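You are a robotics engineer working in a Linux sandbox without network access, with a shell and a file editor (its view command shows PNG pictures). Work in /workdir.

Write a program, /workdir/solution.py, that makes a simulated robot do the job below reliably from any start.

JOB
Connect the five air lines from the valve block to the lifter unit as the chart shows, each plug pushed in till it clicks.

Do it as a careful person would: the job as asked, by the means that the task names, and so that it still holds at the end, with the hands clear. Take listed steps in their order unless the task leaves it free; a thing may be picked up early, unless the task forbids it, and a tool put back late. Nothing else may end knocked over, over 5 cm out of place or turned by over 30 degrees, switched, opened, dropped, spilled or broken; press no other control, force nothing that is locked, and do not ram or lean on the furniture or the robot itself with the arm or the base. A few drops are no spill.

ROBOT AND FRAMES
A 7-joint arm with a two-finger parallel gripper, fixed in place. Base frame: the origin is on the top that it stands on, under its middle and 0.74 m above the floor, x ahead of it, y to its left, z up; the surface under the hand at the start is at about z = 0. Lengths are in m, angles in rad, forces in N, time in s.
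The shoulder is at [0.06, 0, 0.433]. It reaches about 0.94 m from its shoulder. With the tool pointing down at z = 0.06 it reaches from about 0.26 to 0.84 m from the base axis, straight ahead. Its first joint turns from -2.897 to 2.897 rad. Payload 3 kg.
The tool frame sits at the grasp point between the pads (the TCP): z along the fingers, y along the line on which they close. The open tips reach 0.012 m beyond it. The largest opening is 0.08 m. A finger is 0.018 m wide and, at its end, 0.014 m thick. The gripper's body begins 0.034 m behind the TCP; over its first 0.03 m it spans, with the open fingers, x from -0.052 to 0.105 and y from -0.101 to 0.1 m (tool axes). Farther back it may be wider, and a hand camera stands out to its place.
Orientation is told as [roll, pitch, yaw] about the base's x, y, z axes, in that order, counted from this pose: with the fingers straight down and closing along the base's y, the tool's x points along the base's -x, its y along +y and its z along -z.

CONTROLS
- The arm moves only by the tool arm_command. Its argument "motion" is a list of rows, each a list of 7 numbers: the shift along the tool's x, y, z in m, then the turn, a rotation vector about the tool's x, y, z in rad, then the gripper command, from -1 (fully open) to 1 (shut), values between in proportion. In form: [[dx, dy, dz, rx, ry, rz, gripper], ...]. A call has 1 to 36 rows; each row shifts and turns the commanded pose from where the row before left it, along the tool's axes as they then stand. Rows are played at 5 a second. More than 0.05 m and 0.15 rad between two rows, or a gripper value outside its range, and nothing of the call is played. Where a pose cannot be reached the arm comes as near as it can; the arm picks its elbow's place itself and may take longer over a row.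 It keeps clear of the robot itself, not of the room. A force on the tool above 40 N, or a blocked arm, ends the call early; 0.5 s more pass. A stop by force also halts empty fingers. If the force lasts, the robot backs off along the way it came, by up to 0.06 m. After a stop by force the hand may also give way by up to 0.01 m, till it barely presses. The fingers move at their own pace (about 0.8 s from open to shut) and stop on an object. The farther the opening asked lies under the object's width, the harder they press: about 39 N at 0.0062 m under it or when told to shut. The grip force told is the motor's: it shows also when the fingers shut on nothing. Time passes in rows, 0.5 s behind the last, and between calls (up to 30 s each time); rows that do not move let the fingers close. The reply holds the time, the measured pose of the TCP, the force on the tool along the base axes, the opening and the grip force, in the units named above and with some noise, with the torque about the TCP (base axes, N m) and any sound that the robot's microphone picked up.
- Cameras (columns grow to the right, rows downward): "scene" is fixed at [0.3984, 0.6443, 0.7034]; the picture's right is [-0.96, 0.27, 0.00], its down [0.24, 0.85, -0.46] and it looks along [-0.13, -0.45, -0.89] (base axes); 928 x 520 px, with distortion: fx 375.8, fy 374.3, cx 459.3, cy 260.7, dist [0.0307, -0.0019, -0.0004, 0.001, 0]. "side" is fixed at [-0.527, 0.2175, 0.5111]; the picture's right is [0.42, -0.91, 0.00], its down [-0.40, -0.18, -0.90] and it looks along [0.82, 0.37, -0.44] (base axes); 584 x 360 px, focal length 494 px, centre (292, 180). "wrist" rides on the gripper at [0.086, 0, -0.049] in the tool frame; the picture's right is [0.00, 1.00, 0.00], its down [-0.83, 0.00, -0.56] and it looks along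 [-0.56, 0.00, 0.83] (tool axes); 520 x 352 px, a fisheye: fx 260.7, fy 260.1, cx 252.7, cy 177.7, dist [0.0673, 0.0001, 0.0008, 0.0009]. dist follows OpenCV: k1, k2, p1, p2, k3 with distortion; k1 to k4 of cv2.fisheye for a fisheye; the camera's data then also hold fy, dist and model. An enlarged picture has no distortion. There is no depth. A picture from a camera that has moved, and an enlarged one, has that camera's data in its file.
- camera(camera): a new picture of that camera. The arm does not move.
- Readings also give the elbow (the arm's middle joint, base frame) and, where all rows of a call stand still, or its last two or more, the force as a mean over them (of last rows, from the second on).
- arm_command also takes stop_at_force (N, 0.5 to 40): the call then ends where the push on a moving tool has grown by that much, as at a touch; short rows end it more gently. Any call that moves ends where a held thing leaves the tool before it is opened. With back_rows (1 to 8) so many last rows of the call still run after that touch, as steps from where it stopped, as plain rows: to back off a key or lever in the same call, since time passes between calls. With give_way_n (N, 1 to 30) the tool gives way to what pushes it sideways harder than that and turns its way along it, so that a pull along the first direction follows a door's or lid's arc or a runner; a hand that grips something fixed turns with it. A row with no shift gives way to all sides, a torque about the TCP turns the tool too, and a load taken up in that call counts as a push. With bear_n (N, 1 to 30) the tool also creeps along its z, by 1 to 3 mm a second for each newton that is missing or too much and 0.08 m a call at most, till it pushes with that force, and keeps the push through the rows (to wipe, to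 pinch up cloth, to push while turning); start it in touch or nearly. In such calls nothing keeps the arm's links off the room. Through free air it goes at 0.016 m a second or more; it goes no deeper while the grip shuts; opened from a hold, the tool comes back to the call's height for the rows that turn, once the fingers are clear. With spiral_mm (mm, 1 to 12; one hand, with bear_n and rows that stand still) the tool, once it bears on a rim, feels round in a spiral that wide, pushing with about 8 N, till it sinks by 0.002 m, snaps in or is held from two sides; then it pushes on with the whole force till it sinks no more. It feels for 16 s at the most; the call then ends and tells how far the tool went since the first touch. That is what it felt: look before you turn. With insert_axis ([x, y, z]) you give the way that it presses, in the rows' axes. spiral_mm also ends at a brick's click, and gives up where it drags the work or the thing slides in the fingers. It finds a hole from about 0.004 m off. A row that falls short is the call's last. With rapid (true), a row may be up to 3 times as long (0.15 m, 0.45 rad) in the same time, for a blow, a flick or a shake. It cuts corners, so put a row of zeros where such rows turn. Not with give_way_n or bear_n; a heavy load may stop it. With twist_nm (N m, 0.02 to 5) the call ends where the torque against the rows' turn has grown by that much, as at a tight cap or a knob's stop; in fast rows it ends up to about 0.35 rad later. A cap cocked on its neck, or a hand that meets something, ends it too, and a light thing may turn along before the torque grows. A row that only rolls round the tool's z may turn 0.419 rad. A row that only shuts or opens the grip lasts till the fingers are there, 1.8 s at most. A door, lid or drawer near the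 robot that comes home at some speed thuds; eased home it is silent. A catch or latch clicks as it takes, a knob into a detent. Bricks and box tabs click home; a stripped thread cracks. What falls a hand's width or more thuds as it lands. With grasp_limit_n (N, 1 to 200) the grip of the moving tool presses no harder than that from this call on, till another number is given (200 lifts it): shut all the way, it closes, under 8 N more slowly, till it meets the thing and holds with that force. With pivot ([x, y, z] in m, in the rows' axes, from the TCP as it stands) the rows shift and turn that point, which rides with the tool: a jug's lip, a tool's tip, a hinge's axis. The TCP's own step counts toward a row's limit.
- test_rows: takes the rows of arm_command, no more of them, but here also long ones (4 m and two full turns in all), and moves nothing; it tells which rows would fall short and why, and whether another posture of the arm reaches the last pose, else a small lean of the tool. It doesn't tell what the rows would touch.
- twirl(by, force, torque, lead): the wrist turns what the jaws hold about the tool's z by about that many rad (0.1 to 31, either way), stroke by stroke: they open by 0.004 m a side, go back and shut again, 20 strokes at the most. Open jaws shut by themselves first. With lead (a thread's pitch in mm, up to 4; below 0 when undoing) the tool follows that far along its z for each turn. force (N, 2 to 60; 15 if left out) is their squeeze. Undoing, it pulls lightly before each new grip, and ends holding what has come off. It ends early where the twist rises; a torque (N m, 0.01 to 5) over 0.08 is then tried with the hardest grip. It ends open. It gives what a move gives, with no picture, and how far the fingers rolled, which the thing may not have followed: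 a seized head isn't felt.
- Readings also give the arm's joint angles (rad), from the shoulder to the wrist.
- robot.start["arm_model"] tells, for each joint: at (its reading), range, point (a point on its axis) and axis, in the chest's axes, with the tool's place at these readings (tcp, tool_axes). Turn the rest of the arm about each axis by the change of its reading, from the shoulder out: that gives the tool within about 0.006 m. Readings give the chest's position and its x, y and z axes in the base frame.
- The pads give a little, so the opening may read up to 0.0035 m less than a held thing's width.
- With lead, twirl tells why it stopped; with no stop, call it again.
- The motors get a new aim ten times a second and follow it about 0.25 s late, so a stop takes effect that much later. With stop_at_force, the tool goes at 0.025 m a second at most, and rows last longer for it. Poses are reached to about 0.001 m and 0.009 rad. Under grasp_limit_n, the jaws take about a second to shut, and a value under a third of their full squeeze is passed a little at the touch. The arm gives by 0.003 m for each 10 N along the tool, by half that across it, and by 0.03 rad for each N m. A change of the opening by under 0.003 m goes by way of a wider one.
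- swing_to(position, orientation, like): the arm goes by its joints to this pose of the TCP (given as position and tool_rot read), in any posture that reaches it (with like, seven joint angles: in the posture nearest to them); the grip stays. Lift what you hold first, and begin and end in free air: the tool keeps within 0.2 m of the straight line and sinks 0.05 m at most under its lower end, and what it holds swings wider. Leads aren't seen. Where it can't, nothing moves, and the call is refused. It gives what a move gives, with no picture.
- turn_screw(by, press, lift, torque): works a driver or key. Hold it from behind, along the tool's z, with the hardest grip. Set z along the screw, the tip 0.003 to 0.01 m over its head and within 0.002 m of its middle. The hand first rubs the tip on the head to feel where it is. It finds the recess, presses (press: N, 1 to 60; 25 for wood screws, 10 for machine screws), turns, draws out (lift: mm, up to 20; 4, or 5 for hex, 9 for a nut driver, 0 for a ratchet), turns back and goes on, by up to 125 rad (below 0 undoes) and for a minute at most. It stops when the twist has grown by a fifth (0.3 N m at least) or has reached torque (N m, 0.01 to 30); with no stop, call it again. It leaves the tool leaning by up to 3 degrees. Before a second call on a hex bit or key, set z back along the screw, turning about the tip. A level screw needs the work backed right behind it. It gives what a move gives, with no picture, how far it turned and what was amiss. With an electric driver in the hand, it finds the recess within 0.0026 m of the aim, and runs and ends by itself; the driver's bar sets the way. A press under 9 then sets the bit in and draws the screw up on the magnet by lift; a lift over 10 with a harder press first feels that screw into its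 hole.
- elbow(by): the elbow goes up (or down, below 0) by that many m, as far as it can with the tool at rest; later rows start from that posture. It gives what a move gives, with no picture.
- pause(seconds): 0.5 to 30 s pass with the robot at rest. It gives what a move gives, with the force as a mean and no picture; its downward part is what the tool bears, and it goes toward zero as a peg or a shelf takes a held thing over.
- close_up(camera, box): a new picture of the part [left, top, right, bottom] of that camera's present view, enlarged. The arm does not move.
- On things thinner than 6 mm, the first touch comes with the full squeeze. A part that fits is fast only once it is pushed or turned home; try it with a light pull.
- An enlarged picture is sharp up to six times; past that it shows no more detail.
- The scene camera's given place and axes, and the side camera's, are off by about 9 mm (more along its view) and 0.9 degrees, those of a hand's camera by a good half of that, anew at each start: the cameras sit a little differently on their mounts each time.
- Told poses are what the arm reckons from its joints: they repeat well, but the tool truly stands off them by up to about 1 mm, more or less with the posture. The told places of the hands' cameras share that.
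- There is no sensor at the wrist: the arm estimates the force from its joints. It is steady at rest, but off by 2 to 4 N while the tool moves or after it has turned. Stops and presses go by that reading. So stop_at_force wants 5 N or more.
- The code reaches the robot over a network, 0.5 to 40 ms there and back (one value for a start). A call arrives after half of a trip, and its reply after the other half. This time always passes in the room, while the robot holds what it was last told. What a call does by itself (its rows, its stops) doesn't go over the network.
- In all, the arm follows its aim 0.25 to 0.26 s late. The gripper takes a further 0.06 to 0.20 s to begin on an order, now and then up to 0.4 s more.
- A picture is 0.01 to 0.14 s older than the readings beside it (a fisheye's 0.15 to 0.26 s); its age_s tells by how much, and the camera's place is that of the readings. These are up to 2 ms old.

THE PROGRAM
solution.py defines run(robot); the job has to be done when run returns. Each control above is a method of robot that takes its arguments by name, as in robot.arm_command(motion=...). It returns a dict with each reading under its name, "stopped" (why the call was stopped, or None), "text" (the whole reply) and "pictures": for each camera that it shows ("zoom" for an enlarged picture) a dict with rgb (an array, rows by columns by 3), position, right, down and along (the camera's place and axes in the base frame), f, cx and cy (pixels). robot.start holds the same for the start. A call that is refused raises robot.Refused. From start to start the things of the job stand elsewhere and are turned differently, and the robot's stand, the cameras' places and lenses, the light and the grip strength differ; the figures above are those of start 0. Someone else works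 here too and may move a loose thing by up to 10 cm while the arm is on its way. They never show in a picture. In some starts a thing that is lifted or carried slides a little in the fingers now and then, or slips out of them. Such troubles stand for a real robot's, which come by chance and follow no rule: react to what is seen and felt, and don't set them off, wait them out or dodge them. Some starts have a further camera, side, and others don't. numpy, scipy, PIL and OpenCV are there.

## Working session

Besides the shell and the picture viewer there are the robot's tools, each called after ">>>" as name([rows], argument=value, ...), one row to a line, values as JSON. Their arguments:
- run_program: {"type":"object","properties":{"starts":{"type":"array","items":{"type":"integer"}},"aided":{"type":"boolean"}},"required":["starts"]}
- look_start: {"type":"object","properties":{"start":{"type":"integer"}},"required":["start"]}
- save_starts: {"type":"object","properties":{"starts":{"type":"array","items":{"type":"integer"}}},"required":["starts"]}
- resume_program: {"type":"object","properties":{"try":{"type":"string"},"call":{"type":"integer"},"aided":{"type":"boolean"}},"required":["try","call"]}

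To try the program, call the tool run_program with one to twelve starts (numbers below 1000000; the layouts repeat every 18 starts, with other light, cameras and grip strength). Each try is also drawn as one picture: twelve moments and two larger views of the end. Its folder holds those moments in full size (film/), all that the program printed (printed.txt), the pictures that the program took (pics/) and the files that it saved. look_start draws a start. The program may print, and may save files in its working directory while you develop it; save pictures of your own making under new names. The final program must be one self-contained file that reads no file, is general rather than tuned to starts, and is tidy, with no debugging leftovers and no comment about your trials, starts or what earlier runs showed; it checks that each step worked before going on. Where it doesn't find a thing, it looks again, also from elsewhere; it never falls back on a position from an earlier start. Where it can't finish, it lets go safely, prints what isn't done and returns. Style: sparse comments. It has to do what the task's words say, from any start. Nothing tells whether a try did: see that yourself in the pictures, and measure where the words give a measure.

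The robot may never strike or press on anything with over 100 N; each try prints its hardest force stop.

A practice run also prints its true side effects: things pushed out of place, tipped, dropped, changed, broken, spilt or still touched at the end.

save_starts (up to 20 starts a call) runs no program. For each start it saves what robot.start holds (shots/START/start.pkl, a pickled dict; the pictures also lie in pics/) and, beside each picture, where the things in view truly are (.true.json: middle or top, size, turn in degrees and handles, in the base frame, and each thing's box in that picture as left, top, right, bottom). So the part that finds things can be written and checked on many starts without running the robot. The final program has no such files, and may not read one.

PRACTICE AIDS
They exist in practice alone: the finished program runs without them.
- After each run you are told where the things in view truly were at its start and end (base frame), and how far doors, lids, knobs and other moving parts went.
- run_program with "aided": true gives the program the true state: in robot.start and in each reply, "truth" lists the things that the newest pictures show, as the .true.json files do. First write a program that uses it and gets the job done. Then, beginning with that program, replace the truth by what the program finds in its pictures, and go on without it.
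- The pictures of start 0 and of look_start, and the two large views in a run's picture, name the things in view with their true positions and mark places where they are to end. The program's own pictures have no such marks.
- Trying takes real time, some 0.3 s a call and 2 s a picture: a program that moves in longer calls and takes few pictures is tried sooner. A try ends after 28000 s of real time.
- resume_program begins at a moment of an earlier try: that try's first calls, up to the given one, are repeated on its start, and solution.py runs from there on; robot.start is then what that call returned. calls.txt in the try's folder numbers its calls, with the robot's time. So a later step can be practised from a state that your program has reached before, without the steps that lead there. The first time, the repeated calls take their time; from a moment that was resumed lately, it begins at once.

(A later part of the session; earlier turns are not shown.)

View /workdir/v/m.png

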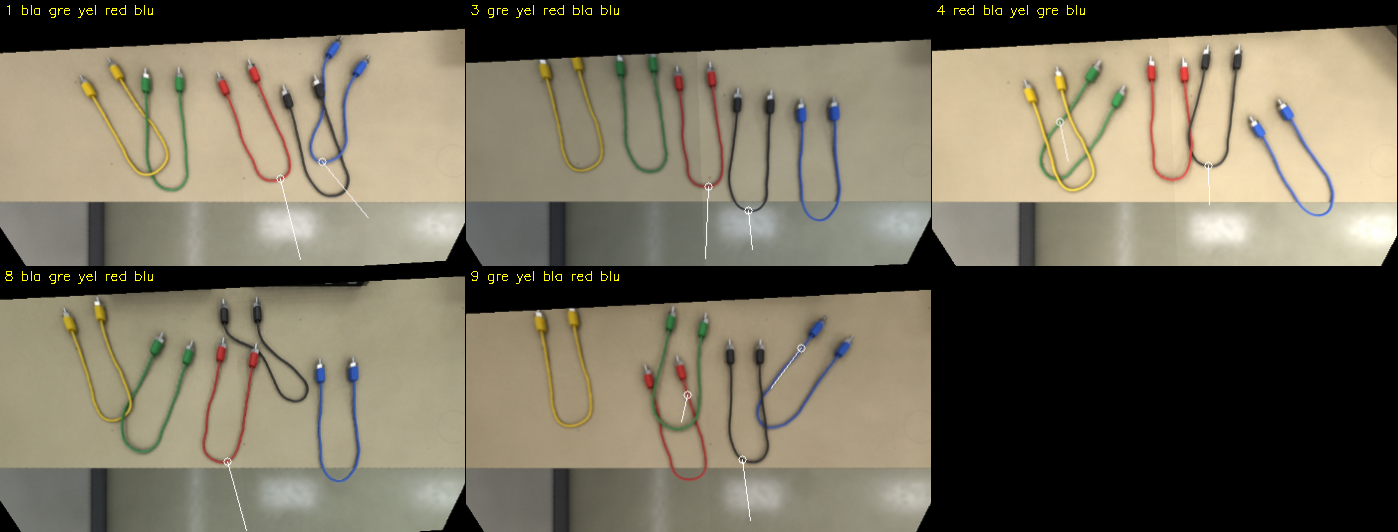

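```bash
cd /workdir; ls; wc -l src/*.py dev/*.py; cat src/00_head.py src/10_view.py
```

```text
dev
pics
runs
shots
solution.py
src
start0
v
  129 src/00_head.py
  218 src/10_view.py
   88 src/20_ports.py
  125 src/25_chart.py
   62 src/30_grip.py
  202 src/40_plan.py
  100 src/50_arm.py
   74 src/60_survey.py
  203 src/70_job.py
   33 dev/ba0.py
   48 dev/base0.py
    6 dev/build.py
   21 dev/cam0.py
   51 dev/devtail.py
   31 dev/kin.py
   66 dev/lib.py
   16 dev/mont.py
   12 dev/t1.py
   12 dev/t2.py
   12 dev/t3.py
   14 dev/t4.py
   16 dev/t5.py
   14 dev/t6.py
   16 dev/t7.py
   19 dev/t8.py
   45 dev/x1.py
  141 dev/x2.py
   13 dev/x3.py
 1787 total
"""Connect the five air lines from the valve block to the lifter unit as the chart shows."""
from collections import Counter, namedtuple
from contextlib import suppress
from itertools import combinations, permutations, product

import cv2
import numpy as np
from scipy.optimize import least_squares, linear_sum_assignment
from scipy.spatial.transform import Rotation

UP = np.array([0.0, 0.0, 1.0])
COLOURS = ("red", "blue", "yellow", "black", "green")
NUMBERS, LETTERS = "12345", "ABCDE"

# A plug, measured from the rear face of its coloured body.
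PLUG_RADIUS, BODY_LENGTH, COLLAR_END, PLUG_LENGTH = 0.0075, 0.024, 0.030, 0.042
STEM_LENGTH = PLUG_LENGTH - COLLAR_END
TUBE_RADIUS, TUBE_LENGTH, TRACE_STEP = 0.002, 0.395, 0.005
GRASP_FROM_REAR = 0.009

# The blocks and their ports.
PORT_PITCH, PORT_HEIGHT = 0.04, 0.042
HOLE_RADIUS, RING_RADIUS, BRASS_RADIUS = 0.004, 0.007, 0.009
BLOCK_HALF, BLOCK_DEPTH, BLOCK_TOP, VALVE_SETBACK, VALVE_TOP = 0.1, 0.07, 0.068, 0.026, 0.12

# The robot.
SHOULDER = np.array([0.06, 0.0, 0.433])
STAND = np.array([[-0.2, -0.14, 0.06], [0.16, 0.23, 0.1]])
TOOL_ZERO = np.diag([-1.0, 1.0, -1.0])
HAND = np.array([[[-0.009, -0.027, -0.034], [0.009, 0.027, 0.012]],
                 [[-0.024, -0.103, -0.1], [0.024, 0.103, -0.034]],
                 [[-0.052, -0.02, -0.085], [0.0, 0.02, -0.05]],
                 [[0.024, -0.02, -0.075], [0.105, 0.02, -0.034]]])
CAMERA, CAMERA_AXIS = np.array([0.086, 0.0, -0.049]), np.array([-0.56, 0.0, 0.83])
LEAST_TURN = np.radians(-30)
TILT = np.radians(12)
FINGER, OPENING = 0.014, 0.029
ARC_MARGIN = 0.03
ON_TABLE, LOW, HIGH = 0.014, 0.078, 0.14  # heights of the TCP


class Failed(Exception):
    """A step did not work."""


class Blocked(Failed):
    """A plug cannot be taken where it lies."""


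# ---------------------------------------------------------------- geometry

def unit(v):
    v = np.asarray(v, float)
    return v / np.linalg.norm(v, axis=-1, keepdims=True)


def level(angle):
    return np.array([np.cos(angle), np.sin(angle), 0.0])


def bearing(v):
    return float(np.arctan2(v[1], v[0]))


def wrap(angle):
    return (angle + np.pi) % (2 * np.pi) - np.pi


def at_height(p, z):
    return np.array([p[0], p[1], z])


def gap(a, b):
    return float(np.hypot(a[0] - b[0], a[1] - b[1]))


def ramp(x, low, high):
    return np.clip((x - low) / (high - low), 0, 1)


def lattice(origin, across, xs, down, ys):
    return origin + np.multiply.outer(ys, down)[:, None] + np.multiply.outer(xs, across)[None]


def disc(radius):
    return cv2.getStructuringElement(cv2.MORPH_ELLIPSE, (2 * int(round(radius)) + 1,) * 2)


def lookup(image, xy):
    """Bilinear values of an image at an array of (column, row) places."""
    xy = np.asarray(xy, np.float32)
    flat = np.ascontiguousarray(xy.reshape(-1, xy.shape[-2], 2))
    out = cv2.remap(image, flat, None, cv2.INTER_LINEAR, borderMode=cv2.BORDER_REPLICATE)
    return out.reshape(xy.shape[:-1] + image.shape[2:])


class Frame:
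    """Axes on the table for someone facing ports: u to the right, v out of the ports, z up."""

    def __init__(self, origin, heading):
        self.origin, self.heading = at_height(origin, 0.0), float(heading)
        self.out, self.right = level(heading), level(heading + np.pi / 2)
        self.axes = np.column_stack([self.right, self.out, UP])

    def point(self, u, v, z=0.0):
        return self.origin + self.axes @ (u, v, z)

    def local(self, p):
        return (np.asarray(p) - self.origin) @ self.axes

    def port(self, index):
        return self.point((index - 2) * PORT_PITCH, 0.0, PORT_HEIGHT)


class Pose(namedtuple("Pose", "at heading tilt roll", defaults=(0.0, 0.0))):
    """The camera side faces `heading`; `tilt` points the fingers away from it, `roll` to its left."""

    @property
    def axes(self):
        turn = Rotation.from_euler("ZXY", [self.heading, self.roll, self.tilt]).as_matrix()
        return turn @ np.diag([1.0, -1.0, -1.0])

    def shifted(self, by):
        return self._replace(at=self.at + by)

    def lifted(self, z):
        return self._replace(at=at_height(self.at, z))


# ---------------------------------------------------------------- pictures

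class View:
    """A picture with its lens; `mount` corrects the told place and axes of the camera."""

    def __init__(self, picture, mount=np.zeros(6), tool=None):
        self.picture, self.tool = picture, tool
        self.rgb = np.asarray(picture["rgb"], np.float32)
        self.focal = np.array([picture["f"], picture.get("fy", picture["f"])])
        self.centre = np.array([picture["cx"], picture["cy"]]) - 0.5
        told = np.column_stack([picture[k] for k in ("right", "down", "along")])
        self.told = np.array(picture["position"], float), Rotation.from_matrix(told).as_matrix()
        self.remount(mount)

    def remount(self, mount):
        at, axes = self.told
        self.at = at + axes @ mount[:3]
        self.axes = axes @ Rotation.from_rotvec(mount[3:]).as_matrix()

    def project(self, points):
        q = (np.asarray(points) - self.at) @ self.axes
        xy = q[..., :2] / np.maximum(q[..., 2:], 1e-4)
        r2 = (xy ** 2).sum(-1, keepdims=True) + 1e-12
        model, k = self.picture.get("model"), self.picture.get("dist")
        if model == "fisheye":
            t = np.arctan(np.sqrt(r2))
            xy = xy * t * np.polyval([*k[::-1], 1], t * t) / np.sqrt(r2)
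        elif k is not None:
            r2 = np.minimum(r2, 6)
            skew = np.array([k[3], k[2]])
            xy = xy * (np.polyval([k[4], k[1], k[0], 1], r2) + 2 * (xy @ skew)[..., None]) + r2 * skew
        return xy * self.focal + self.centre

    def ray(self, pixel):
        xy = (np.asarray(pixel, float) - self.centre) / self.focal
        if self.picture.get("model") == "fisheye":
            dist = np.asarray(self.picture["dist"], float)
            xy = cv2.fisheye.undistortPoints(xy[None, None], np.eye(3), dist)[0, 0]
        return unit(self.axes @ (*xy, 1.0))

    def on_level(self, pixel, z):
        ray = self.ray(pixel)
        return self.at + ray * (z - self.at[2]) / min(ray[2], -1e-3)

    def sample(self, points):
        return lookup(self.rgb, self.project(points))

    def inside(self, pixels):
        return np.all((pixels >= 1) & (pixels <= np.array(self.rgb.shape[1::-1]) - 2), axis=-1)

    def past_fingers(self, points):
        """Whether the line of sight to each point stays on the camera's side of the finger tips."""
        if self.tool is None:
            return np.ones(np.shape(points)[:-1], bool)
        at, axes = self.tool
        edge = at + axes @ (0.013, 0.0, 0.016) - self.at
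        return (points - self.at) @ np.cross(axes[:, 1], edge) > 0


def hues(rgb):
    """How surely each pixel is red, blue, yellow or green, from 0 to 1."""
    r, g, b = np.moveaxis(rgb / (rgb.sum(-1, keepdims=True) + 20), -1, 0)
    return {"red": ramp(r - np.maximum(g, b), 0.14, 0.26),
            "blue": ramp(b - np.maximum(r, g), 0.05, 0.15),
            "yellow": ramp(np.minimum(r, g) - b, 0.15, 0.23),
            "green": ramp(np.minimum(g - r, 2 * (g - b)), 0.05, 0.14)}


def behind_box(eye, points, low, high):
    """Whether a box hides each point from the eye (all in the box's axes)."""
    with np.errstate(divide="ignore", invalid="ignore"):
        a, b = (low - eye) / (points - eye), (high - eye) / (points - eye)
    near, far = np.minimum(a, b).max(-1), np.maximum(a, b).min(-1)
    return (near <= far) & (near <= 1) & (far >= 0)


# A loose plug: its body's middle, the way that its stem points, and points along its tube.
Plug = namedtuple("Plug", "colour at heading score tube", defaults=(None,))


class TableMap:
    """Views from one place, laid flat on the table at the height of a lying plug's axis."""

    def __init__(self, views, middle, half, cell, blocks=()):
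        self.eye, self.cell = views[0].at, cell
        self.corner = at_height(middle, PLUG_RADIUS) - (half, half, 0)
        steps = np.arange(0, 2 * half, cell)
        self.points = points = lattice(self.corner, level(0), steps, level(np.pi / 2), steps)
        self.rgb, self.seen = np.zeros(points.shape, np.float32), np.zeros(points.shape[:2], bool)
        for view in views:
            pixels = view.project(points)
            shown = view.inside(pixels) & view.past_fingers(points)
            self.rgb[shown] = lookup(view.rgb, pixels)[shown]
            self.seen |= shown
        rest = points[self.seen]
        hidden = behind_box(self.eye, rest, *STAND)
        for block in blocks:
            low, high = (-BLOCK_HALF - 0.006, -0.5, 0), (BLOCK_HALF + 0.006, 0.005, BLOCK_TOP + 0.005)
            hidden |= behind_box(block.local(self.eye), block.local(rest), np.array(low), np.array(high))
        self.seen[self.seen] = ~hidden
        self.masks = hues(self.rgb)
        coloured = np.max(list(self.masks.values()), axis=0)
        value = self.rgb.max(-1)
        self.shade = value / self.table_brightness(value, self.seen & (coloured < 0.3))
        self.masks["black"] = ramp(self.shade, 0.6, 0.42) * (1 - coloured)
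        self.masks = {c: (m * self.seen).astype(np.float32) for c, m in self.masks.items()}
        self.lines = np.max(list(self.masks.values()), axis=0)
        warmth = (self.rgb[..., 0] - self.rgb[..., 2]) / (self.rgb.sum(-1) + 20)
        bare = self.seen & (self.lines < 0.1)
        usual = np.median(warmth[bare]) if bare.any() else 0.0
        self.metal = (ramp(abs(warmth - usual), 0.025, 0.06) * (1 - self.lines) * self.seen).astype(np.float32)

    def table_brightness(self, value, bare):
        size = value.shape[::-1]
        fill = np.percentile(value[bare], 70) if bare.any() else 128
        small = cv2.resize(np.where(bare, value, fill).astype(np.uint8), None, fx=self.cell / 0.004,
                           fy=self.cell / 0.004, interpolation=cv2.INTER_AREA)
        return np.maximum(cv2.resize(cv2.medianBlur(small, 17), size).astype(np.float32), 0.4 * fill + 1)

    def read(self, layer, points):
        return lookup(layer, (np.asarray(points)[..., :2] - self.corner[:2]) / self.cell)

    def plug_scores(self, colour, places, headings):
        """How well a plug's outline fits at each place (rows) and heading (columns)."""
        own = self.masks[colour]
        doubt = np.maximum(self.lines - own, ~self.seen)
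        turns = np.exp(1j * np.asarray(headings))[None, :, None]
        middles = (places[:, 0] + 1j * places[:, 1])[:, None, None]
        slant = (middles.mean() - complex(*self.eye[:2])) / (self.eye[2] - PLUG_RADIUS) / turns
        widen = np.hypot(1, slant.imag)
        sideways, bulge = (1j + slant.imag * slant) / widen, slant.real / widen

        def mean(layer, along, across):
            a, c = (x.ravel() / 1000 for x in np.meshgrid(along, across))
            ahead = ramp(a, -BODY_LENGTH / 2, BODY_LENGTH / 2)
            rise = np.sqrt(np.maximum(PLUG_RADIUS ** 2 - c ** 2, 0)) * (a < 0.018)
            z = middles + turns * (a + c * sideways + rise * (bulge * ahead - abs(bulge) * (1 - ahead)))
            return self.read(layer.astype(np.float32), np.stack([z.real, z.imag], -1)).mean(-1)

        body = mean(own + 0.55 * doubt, [-11, -9, -5, 0, 5, 9, 11], [-6.5, -4, 0, 4, 6.5])
        flanks = mean(own + 0.2 * doubt, [-11, -6, 0, 6, 11], [-12, -9.5, 9.5, 12])
        shoulders = mean(own, [-17, -14.5], [-6, 6])
        front = mean(own, [14, 16], [-5, 0, 5])
        tube = mean(own + 0.4 * doubt, [-16, -20, -24, -28], [0])
        stem = mean(self.metal - own, [16, 19, 23, 27], [-1.5, 1.5])
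        widths = [mean(own, along, [-8, -4, 0, 4, 8]) for along in ([-6, 6], [-34, -22], [22, 34])]
        no_neck = ramp(np.maximum(widths[1], widths[2]) / (widths[0] + 1e-3), 0.5, 0.9)
        return body - 0.7 * flanks - 0.25 * (shoulders + front) + 0.2 * (tube + stem) - 0.4 * no_neck - 0.3

    def plugs(self, colour, least=0.5):
        kernel = disc(0.007 / self.cell).astype(np.float32)
        fill = cv2.filter2D(self.masks[colour], -1, kernel / kernel.sum())
        fill = cv2.GaussianBlur(fill, (0, 0), 0.003 / self.cell)
        fill -= 0.5 * cv2.blur(self.masks[colour], (int(0.05 / self.cell),) * 2)
        peaks = np.argwhere((fill > 0.3) & (fill == cv2.dilate(fill, disc(0.008 / self.cell))))
        found = []
        for row, column in sorted(peaks, key=lambda p: -fill[tuple(p)])[:12]:
            at, heading = self.corner + np.array([column, row, 0]) * self.cell, 0.0
            for step, turn, turns in ((0.002, 10, 18), (0.0006, 2, 6)):
                offsets = np.arange(-3, 4) * step
                places = lattice(at, level(0), offsets, level(np.pi / 2), offsets).reshape(-1, 3)
                headings = heading + np.radians(np.arange(-turns, turns + 1) * turn)
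                scores = self.plug_scores(colour, places, headings)
                weights = np.exp((scores - scores.max()) / (0.01 if turn < 10 else 1e-5))
                at = weights.sum(1) @ places / weights.sum()
                heading = float(np.angle(weights.sum(0) @ np.exp(1j * headings)))
            found.append(Plug(colour, at, heading, float(scores.max())))
        return distinct(p for p in found if p.score >= least)

    def trace(self, plug):
        """Points along the tube that leaves a plug, TRACE_STEP apart, as far as it can be followed."""
        own = self.masks[plug.colour]
        gain = cv2.GaussianBlur(np.maximum(own, 0.45 * self.lines), (0, 0), 0.0012 / self.cell) - 0.3
        bends = np.radians(np.linspace(-24, 24, 9))
        paths = np.array([[complex(*(plug.at - BODY_LENGTH / 2 * level(plug.heading))[:2])]])
        ways, scores, best, top = np.array([plug.heading + np.pi]), np.zeros(1), paths[0], 0.0
        for _ in range(round(TUBE_LENGTH / TRACE_STEP)):
            ways = np.add.outer(ways, bends)
            tips = paths[:, -1:] + TRACE_STEP * np.exp(1j * ways)
            scores = (scores[:, None] + self.read(gain, np.dstack([tips.real, tips.imag])) - 3 * bends ** 2).ravel()
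            tips, ways, order = tips.ravel(), ways.ravel(), np.argsort(-scores)
            states = np.round(np.column_stack([tips.real / 0.0015, tips.imag / 0.0015, ways / 0.15]))[order]
            keep = order[np.sort(np.unique(states, axis=0, return_index=True)[1])[:60]]
            paths, ways, scores = np.column_stack([paths[keep // len(bends)], tips[keep]]), ways[keep], scores[keep]
            if scores[0] > top:
                best, top = paths[0], scores[0]
        return np.column_stack([best.real, best.imag, np.full(len(best), PLUG_RADIUS)])

    def cover(self, plug, colour):
        """How much of a plug's tube (m) a line of that colour hides."""
        fine = np.linspace(plug.tube, np.roll(plug.tube, 1, axis=0), 4, endpoint=False)[:, 1:].reshape(-1, 3)
        if not len(fine):
            return 0.0
        hidden = self.read(self.masks[colour], fine) * (1 - self.read(self.masks[plug.colour], fine))
        return float(hidden.sum()) * TRACE_STEP / 4

    def others(self, colour):
        return np.max([self.masks[c] for c in COLOURS if c != colour], axis=0) * (1 - self.masks[colour])

    def room(self, layer):
        """For each place, how far (m) the nearest thing in a layer is."""
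        solid = cv2.GaussianBlur(layer, (0, 0), 0.001 / self.cell) > 0.5
        return np.minimum(cv2.distanceTransform((~solid).astype(np.uint8), cv2.DIST_L2, 3) * self.cell, 1)

    def area(self, layer, at, heading, along, across):
        """The area (mm²) that a layer fills within these bounds along and across a heading."""
        xs, ys = (np.arange(low, high, 0.001) + 0.0005 for low, high in (along, across))
        return float(self.read(layer, lattice(at, level(heading), xs, level(heading + np.pi / 2), ys)).sum())


def distinct(plugs, apart=0.013):
    kept = []
    for plug in sorted(plugs, key=lambda p: -p.score):
        if all(gap(plug.at, other.at) > apart for other in kept):
            kept.append(plug)
    return kept
```

```bash
cd /workdir; cat src/40_plan.py src/50_arm.py
```

```text
# ---------------------------------------------------------------- planning

def wrist_turn(pose):
    return pose.heading - bearing(pose.at - SHOULDER)


def unwound(pose):
    """The same pose, its heading counted so that the wrist gets there without passing its stop."""
    return pose._replace(heading=pose.heading - 2 * np.pi * np.floor((wrist_turn(pose) - LEAST_TURN) / (2 * np.pi)))


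def spare_reach(pose):
    along = pose.axes[:, 2]
    flange = pose.at - 0.207 * along - SHOULDER
    return 0.719 - np.linalg.norm(flange - 0.088 * unit(flange - along * (flange @ along)))


def within_reach(pose):
    while spare_reach(pose) < 0.012:
        pose = pose.shifted(-0.005 * level(bearing(pose.at - SHOULDER)))
    return pose


def strain(pose):
    """What it costs the arm to take a pose: 0 if easy, over 10 if hardly possible."""
    turn = np.degrees(wrist_turn(pose))
    return (max(0, 50 - turn, turn - 402) / 15) ** 2 + (max(0, 0.012 - spare_reach(pose)) / 0.004) ** 2


def on_table(pose, opening):
    """The pose lowered until the finger tips graze the table."""
    return pose.lifted(0.0122 * np.cos(pose.tilt) + 0.009 * abs(np.sin(pose.tilt))
                       + (FINGER + opening / 2) * abs(np.sin(pose.roll)))


Port = namedtuple("Port", "name block index side")
Drag = namedtuple("Drag", "cost at pose shift")


class Bench:
    """The blocks, where each line belongs on them, and which plugs are in."""

    HAND_POINTS = np.concatenate([np.stack(np.meshgrid(*np.linspace(*box, 9).T), -1).reshape(-1, 3) for box in HAND])

    def __init__(self, blocks, names, chart):
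        self.blocks, self.frame = blocks, between(*blocks)
        ports = {name: Port(name, blocks[side], index, side) for side in (0, 1) for index, name in enumerate(names[side])}
        self.ports = {colour: sorted((ports[n] for n in ends), key=lambda p: p.side) for colour, ends in chart.items()}
        self.seated = set()
        self.edge = None

    def open_ports(self, colour):
        return [port for port in self.ports[colour] if port not in self.seated]

    def connected(self):
        return [colour for colour in COLOURS if not self.open_ports(colour)]

    def clearance(self, pose, but=None):
        """How far the hand stays from the blocks, the seated plugs and the robot's stand."""
        points = self.HAND_POINTS @ pose.axes.T + pose.at
        boxes = [(points, *STAND)]
        for block in self.blocks:
            local = block.local(points)
            boxes += [(local, (-BLOCK_HALF, -1, -1), (BLOCK_HALF, v, z))
                      for v, z in ((0, BLOCK_TOP), (-VALVE_SETBACK, VALVE_TOP))]
            boxes += [(local - block.local(block.port(port.index)), (-0.009, 0, -1), (0.009, 0.036, 0.009))
                      for port in self.seated if port.block is block and port != but]
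        return min(np.maximum(np.subtract(low, p), p - high).max(-1).min() for p, low, high in boxes)

    def arc(self, colour):
        """About where a connected line's tube runs, as (u, v)."""
        a, b = (self.frame.local(port.block.port(port.index))[0] for port in self.ports[colour])
        angles = np.linspace(0, np.pi, 60)
        bulge = max(2 * TUBE_LENGTH / np.pi - (b - a) / 2, 0.02)
        return np.column_stack([(a + b) / 2 + (b - a) / 2 * np.cos(angles), COLLAR_END + bulge * np.sin(angles)])

    def depth(self, colours, point):
        """How far a point lies within the arcs of these lines; negative outside all of them."""
        outlines = [np.float32(np.vstack([arc, arc[[-1, 0]] - (0, 0.2)])) for arc in map(self.arc, colours)]
        u, v, _ = self.frame.local(point)
        return max((cv2.pointPolygonTest(outline, (u, v), True) for outline in outlines), default=-1.0)

    def find_edge(self, table):
        """How far the table reaches in front of the blocks."""
        vs = np.arange(0.1, 0.42, 0.004)
        rows = np.median(table.read(table.rgb, lattice(self.frame.origin, self.frame.right, np.linspace(-0.3, 0.3, 80),
                                                       self.frame.out, vs)), axis=1)
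        tints = np.log(rows + 10)
        tints -= 0.7 * tints.mean(-1, keepdims=True)
        change = np.linalg.norm(tints[3:] - tints[:-3], axis=-1)
        self.edge = vs[change.argmax()] if change.max() > 0.04 else vs[-1]
        log("edge", self.edge, change.max())


def between(left, right):
    return Frame((left.origin + right.origin) / 2, bearing(left.out + right.out))


def best_order(bench, table, loose):
    """The order for the remaining lines in which the fewest of them lie in another's way."""
    todo = [colour for colour in COLOURS if bench.open_ports(colour) and loose[colour]]
    depths, sweeps = {}, {}
    for first, later in permutations(todo, 2):
        depths[first, later] = [bench.depth([first], plug.at) + ARC_MARGIN for plug in loose[later]]
        swept = np.vstack([bench.arc(first)] + [bench.frame.local(plug.tube)[:, :2] for plug in loose[first]])
        hull = cv2.convexHull(np.float32(swept))
        inside = [cv2.pointPolygonTest(hull, tuple(p[:2]), False) > 0 for p in bench.frame.local(loose[later][0].tube)]
        under = table.cover(loose[first][0], later) - table.cover(loose[later][0], first)
        begun = len(bench.open_ports(later)) < len(bench.open_ports(first))
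        sweeps[first, later] = 2 * np.mean(inside) + 1.5 * ramp(under, 0.001, 0.004) + 50 * begun
    far = {c: ramp(max(gap(plug.at, SHOULDER) for plug in loose[c]), 0.58, 0.68) for c in todo}

    def cost(order):
        total = sum(sweeps[pair] for pair in combinations(order, 2))
        for k, later in enumerate(order[1:], 1):
            deepest = np.max([depths[first, later] for first in order[:k]], axis=0)
            total += (1 + far[later]) * (0.6 * np.sum(deepest > 0) + 10 * max(deepest.max(), 0))
        return total

    return min(permutations(todo), key=cost)


def plug_for(port, plugs):
    """Of a line's loose plugs, the one that gets to the port without a loop in the tube."""
    def leftward_turning(plug):
        steps = np.diff(plug.tube, axis=0)
        return np.sum(wrap(np.diff(np.arctan2(steps[:, 1], steps[:, 0]))))

    return sorted(plugs, key=leftward_turning)[0 if port.side else -1]


def turn_to(port, plug):
    """How far a plug has to be turned to face its port, the way round that does not loop the tube."""
    usual = np.radians(45 if port.side else -45)
    return usual + wrap(port.block.heading - np.pi - plug.heading - usual)


def plug_grasps(bench, plug, port):
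    """Ways to take a plug from behind and bring it to its port, easiest first: cost, pose, opening, end pose."""
    grasps = []
    at = plug.at + (GRASP_FROM_REAR - BODY_LENGTH / 2) * level(plug.heading)
    for winding in (0, 2 * np.pi):
        square = unwound(Pose(at, plug.heading + np.pi, TILT)).heading + winding
        end = Pose(port.block.port(port.index) + 0.02 * port.block.out, square + turn_to(port, plug), TILT)
        for skew, roll in product((0, 10, -10, 20, -20), (0, 4, -4, 8, -8)):
            opening = OPENING + 0.0004 * abs(skew)
            pose = on_table(Pose(at, square + np.radians(skew), TILT, np.radians(roll)), opening)
            cost = (skew / 10) ** 2 + (roll / 3) ** 2 + strain(pose) + strain(end) + winding / 6
            if cost < 16 and bench.clearance(pose) > 0.003:
                grasps.append((cost, pose, opening, end))
    return sorted(grasps, key=lambda grasp: grasp[0])


def tube_drags(bench, table, plug, mate, arcs):
    """Ways to pull a line by its tube so that the plug ends free and outside the arcs, best first."""
    room = table.room(table.others(plug.colour))
    anchors = [port.block.port(port.index) for port in bench.ports[plug.colour] if port in bench.seated]

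    def crowding(a, b, wanted):
        return float(np.mean(ramp(table.read(room, np.linspace(a, b, 12)), wanted, 0)))

    def after_pull(end, length, at, shift):
        """Where a plug ends that hangs on this length of tube."""
        trailing = at + shift + unit(end.at - at - shift) * min(gap(end.at, at), gap(end.at, at + shift))
        stiff, slack = ramp(length, 0.1, 0.04), ramp(length, 0.19, 0.27)
        return slack * end.at + (1 - slack) * (stiff * (end.at + shift) + (1 - stiff) * trailing)

    def place_cost(before, place):
        v = bench.frame.local(place)[1]
        return (120 * max(0, bench.depth(arcs, place) + ARC_MARGIN + 0.015) + 300 * max(0, v + 0.06 - bench.edge)
                + 60 * max(0, 0.08 - v) + 100 * max(0, gap(place, SHOULDER) - 0.75)
                + 3 * crowding(place, place, 0.03) + 2 * crowding(before, place, 0.012))

    drags = []
    for k in range(6, min(len(plug.tube) - 2, 43), 3):
        at, length = plug.tube[k], k * TRACE_STEP
        way = bearing(plug.tube[k + 2] - plug.tube[k - 2])
        poses = [on_table(unwound(Pose(at, way + flip, np.radians(tilt))), 0)
                 for flip, tilt in product((0, np.pi), (0, 10, -10))]
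        poses = [pose for pose in poses if strain(pose) < 6 and bench.clearance(pose) > 0.004]
        base = 12 * crowding(at, at, 0.016) + 200 * max(0, bench.depth(bench.connected(), at) + 0.02)
        for angle, far in product(np.radians(np.arange(-90, 91, 15)), np.arange(0.03, 0.19, 0.02)):
            shift = far * level(bearing(at - plug.at) + angle)
            if not poses or (abs(angle) > 0.8 and length > 0.05):
                continue
            if any(gap(at + shift, anchor) > TUBE_LENGTH - length - 0.015 for anchor in anchors):
                continue
            cost = (base + 8 * far + abs(angle) + 2 * crowding(at, at + shift, 0.015)
                    + 200 * max(0, bench.depth(bench.connected(), at + shift) + 0.02)
                    + place_cost(plug.at, after_pull(plug, length, at, shift)))
            if mate:
                cost += 0.6 * place_cost(mate.at, after_pull(mate, TUBE_LENGTH - length, at, shift))
            drags.append((cost, at, poses, shift))
    found = []
    for cost, at, poses, shift in sorted(drags, key=lambda drag: drag[0])[:250]:
        effort, pose = min(((strain(p) + strain(p.shifted(shift)) + 3 * abs(p.tilt) + 0.15 * wrist_turn(p), p)
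                            for p in poses), key=lambda option: option[0])
        if effort < 8 and bench.clearance(pose.shifted(shift)) > 0.004:
            found.append(Drag(cost + effort, at, pose, shift))
    return sorted(found, key=lambda drag: drag.cost)


# ---------------------------------------------------------------- the arm

class Arm:
    def __init__(self, robot):
        self.robot, self.reading = robot, robot.start
        self.opening = robot.start["width"]
        self.mount = np.zeros(6)
        self.heard = ""
        self.pose = self.measured()

    def tool(self):
        turn = Rotation.from_euler("xyz", self.reading["tool_rot"]).as_matrix()
        return np.array(self.reading["position"], float), turn @ TOOL_ZERO

    def measured(self):
        at, axes = self.tool()
        heading, roll, tilt = Rotation.from_matrix(axes @ np.diag([1.0, -1.0, -1.0])).as_euler("ZXY")
        wound = bearing(at - SHOULDER) + np.pi - self.reading["joint angles"][6]
        return Pose(at, wound + wrap(heading - wound), tilt, roll)

    def force(self):
        return np.array(self.reading.get("mean force", self.reading["ft_force"]), float)

    def rows(self, poses, step, turn):
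        rows, here = [], self.pose
        for goal in poses:
            a, b = np.r_[here.at, here[1:]], np.r_[goal.at, goal[1:]]
            count = max(1, int(np.ceil(max(np.linalg.norm((b - a)[:3]) / step, np.linalg.norm((b - a)[3:]) / turn))))
            for x in np.linspace(a, b, count + 1)[1:]:
                there = Pose(x[:3], *x[3:])
                rotation = Rotation.from_matrix(here.axes.T @ there.axes).as_rotvec()
                grip = np.clip(1 - self.opening / 0.04, -1, 1)
                rows.append(np.r_[(there.at - here.at) @ here.axes, rotation, grip].tolist())
                here = there
        return rows

    def note(self, reply):
        self.reading = reply
        self.heard += " " + str(reply.get("heard", ""))

    def go(self, *poses, step=0.045, turn=0.13, rest=0, opening=None, **options):
        """Move through the poses; False if the robot stopped or fell short on the way."""
        if opening is not None:
            self.opening = opening
        rows = self.rows(poses + poses[-1:] * rest, step, turn)
        for first in range(0, len(rows), 36):
            self.note(self.robot.arm_command(motion=rows[first:first + 36], **options))
            if self.reading["stopped"] or "out of reach" in self.reading["text"] or "bear_n" in options:
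                self.pose = self.measured()
                return False
        self.pose = poses[-1]
        return True

    def travel(self, pose, height=HIGH, **options):
        """Take the empty hand to a pose, over everything on the table."""
        if abs(self.reading["joint angles"][2]) > 0.9 and self.pose.at[2] > LOW:
            self.raise_elbow()
        pose = within_reach(pose)
        over = [p.lifted(height) for p in (self.pose, pose) if p.at[2] < height - 0.005]
        return self.go(*over, pose, rest=2, **options)

    def reaches(self, *poses):
        return "would fall short" not in self.robot.test_rows(motion=self.rows(poses, 1.0, 0.8))["text"]

    def raise_elbow(self):
        log("elbow", self.reading["elbow"], self.reading["joint angles"])
        self.note(self.robot.elbow(by=0.3))
        self.pose = self.measured()
        log("elbow", self.reading["elbow"], self.reading["joint angles"])

    def unfold(self, pose):
        """Swing to a pose high above the table, in a posture with the elbow up."""
        turn = Rotation.from_matrix(pose.axes @ TOOL_ZERO).as_euler("xyz")
        like = [bearing(pose.at - SHOULDER), 0.3, 0.0, 2.0, 0.0, 0.7, np.pi - wrist_turn(pose)]
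        with suppress(self.robot.Refused):
            self.note(self.robot.swing_to(position=pose.at.tolist(), orientation=turn.tolist(), like=like))
            self.pose = self.measured()

    def view(self, box=None):
        if box is None:
            picture = self.robot.camera(camera="wrist")["pictures"]["wrist"]
        else:
            picture = self.robot.close_up(camera="wrist", box=[int(round(x)) for x in box])["pictures"]["zoom"]
        return View(picture, self.mount, self.tool())

    def enlarged(self, pixels, margin):
        """An enlarged square picture that takes in these pixels of the hand camera."""
        size = np.array(self.robot.start["pictures"]["wrist"]["rgb"].shape[1::-1])
        pixels = np.clip(pixels, 0, size)
        half = min(np.ptp(pixels, axis=0).max() / 2 + margin, 140)
        middle = np.clip((pixels.min(0) + pixels.max(0)) / 2, half, size - half)
        return self.view(np.r_[middle - half, middle + half])

    def view_of(self, points, margin=10):
        first, (at, axes) = self.robot.start, self.tool()
        turn = Rotation.from_euler("xyz", first["tool_rot"]).as_matrix() @ TOOL_ZERO
        as_at_first = (np.asarray(points) - at) @ axes @ turn.T + first["position"]
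        return self.enlarged(View(first["pictures"]["wrist"], self.mount).project(as_at_first), margin)
```

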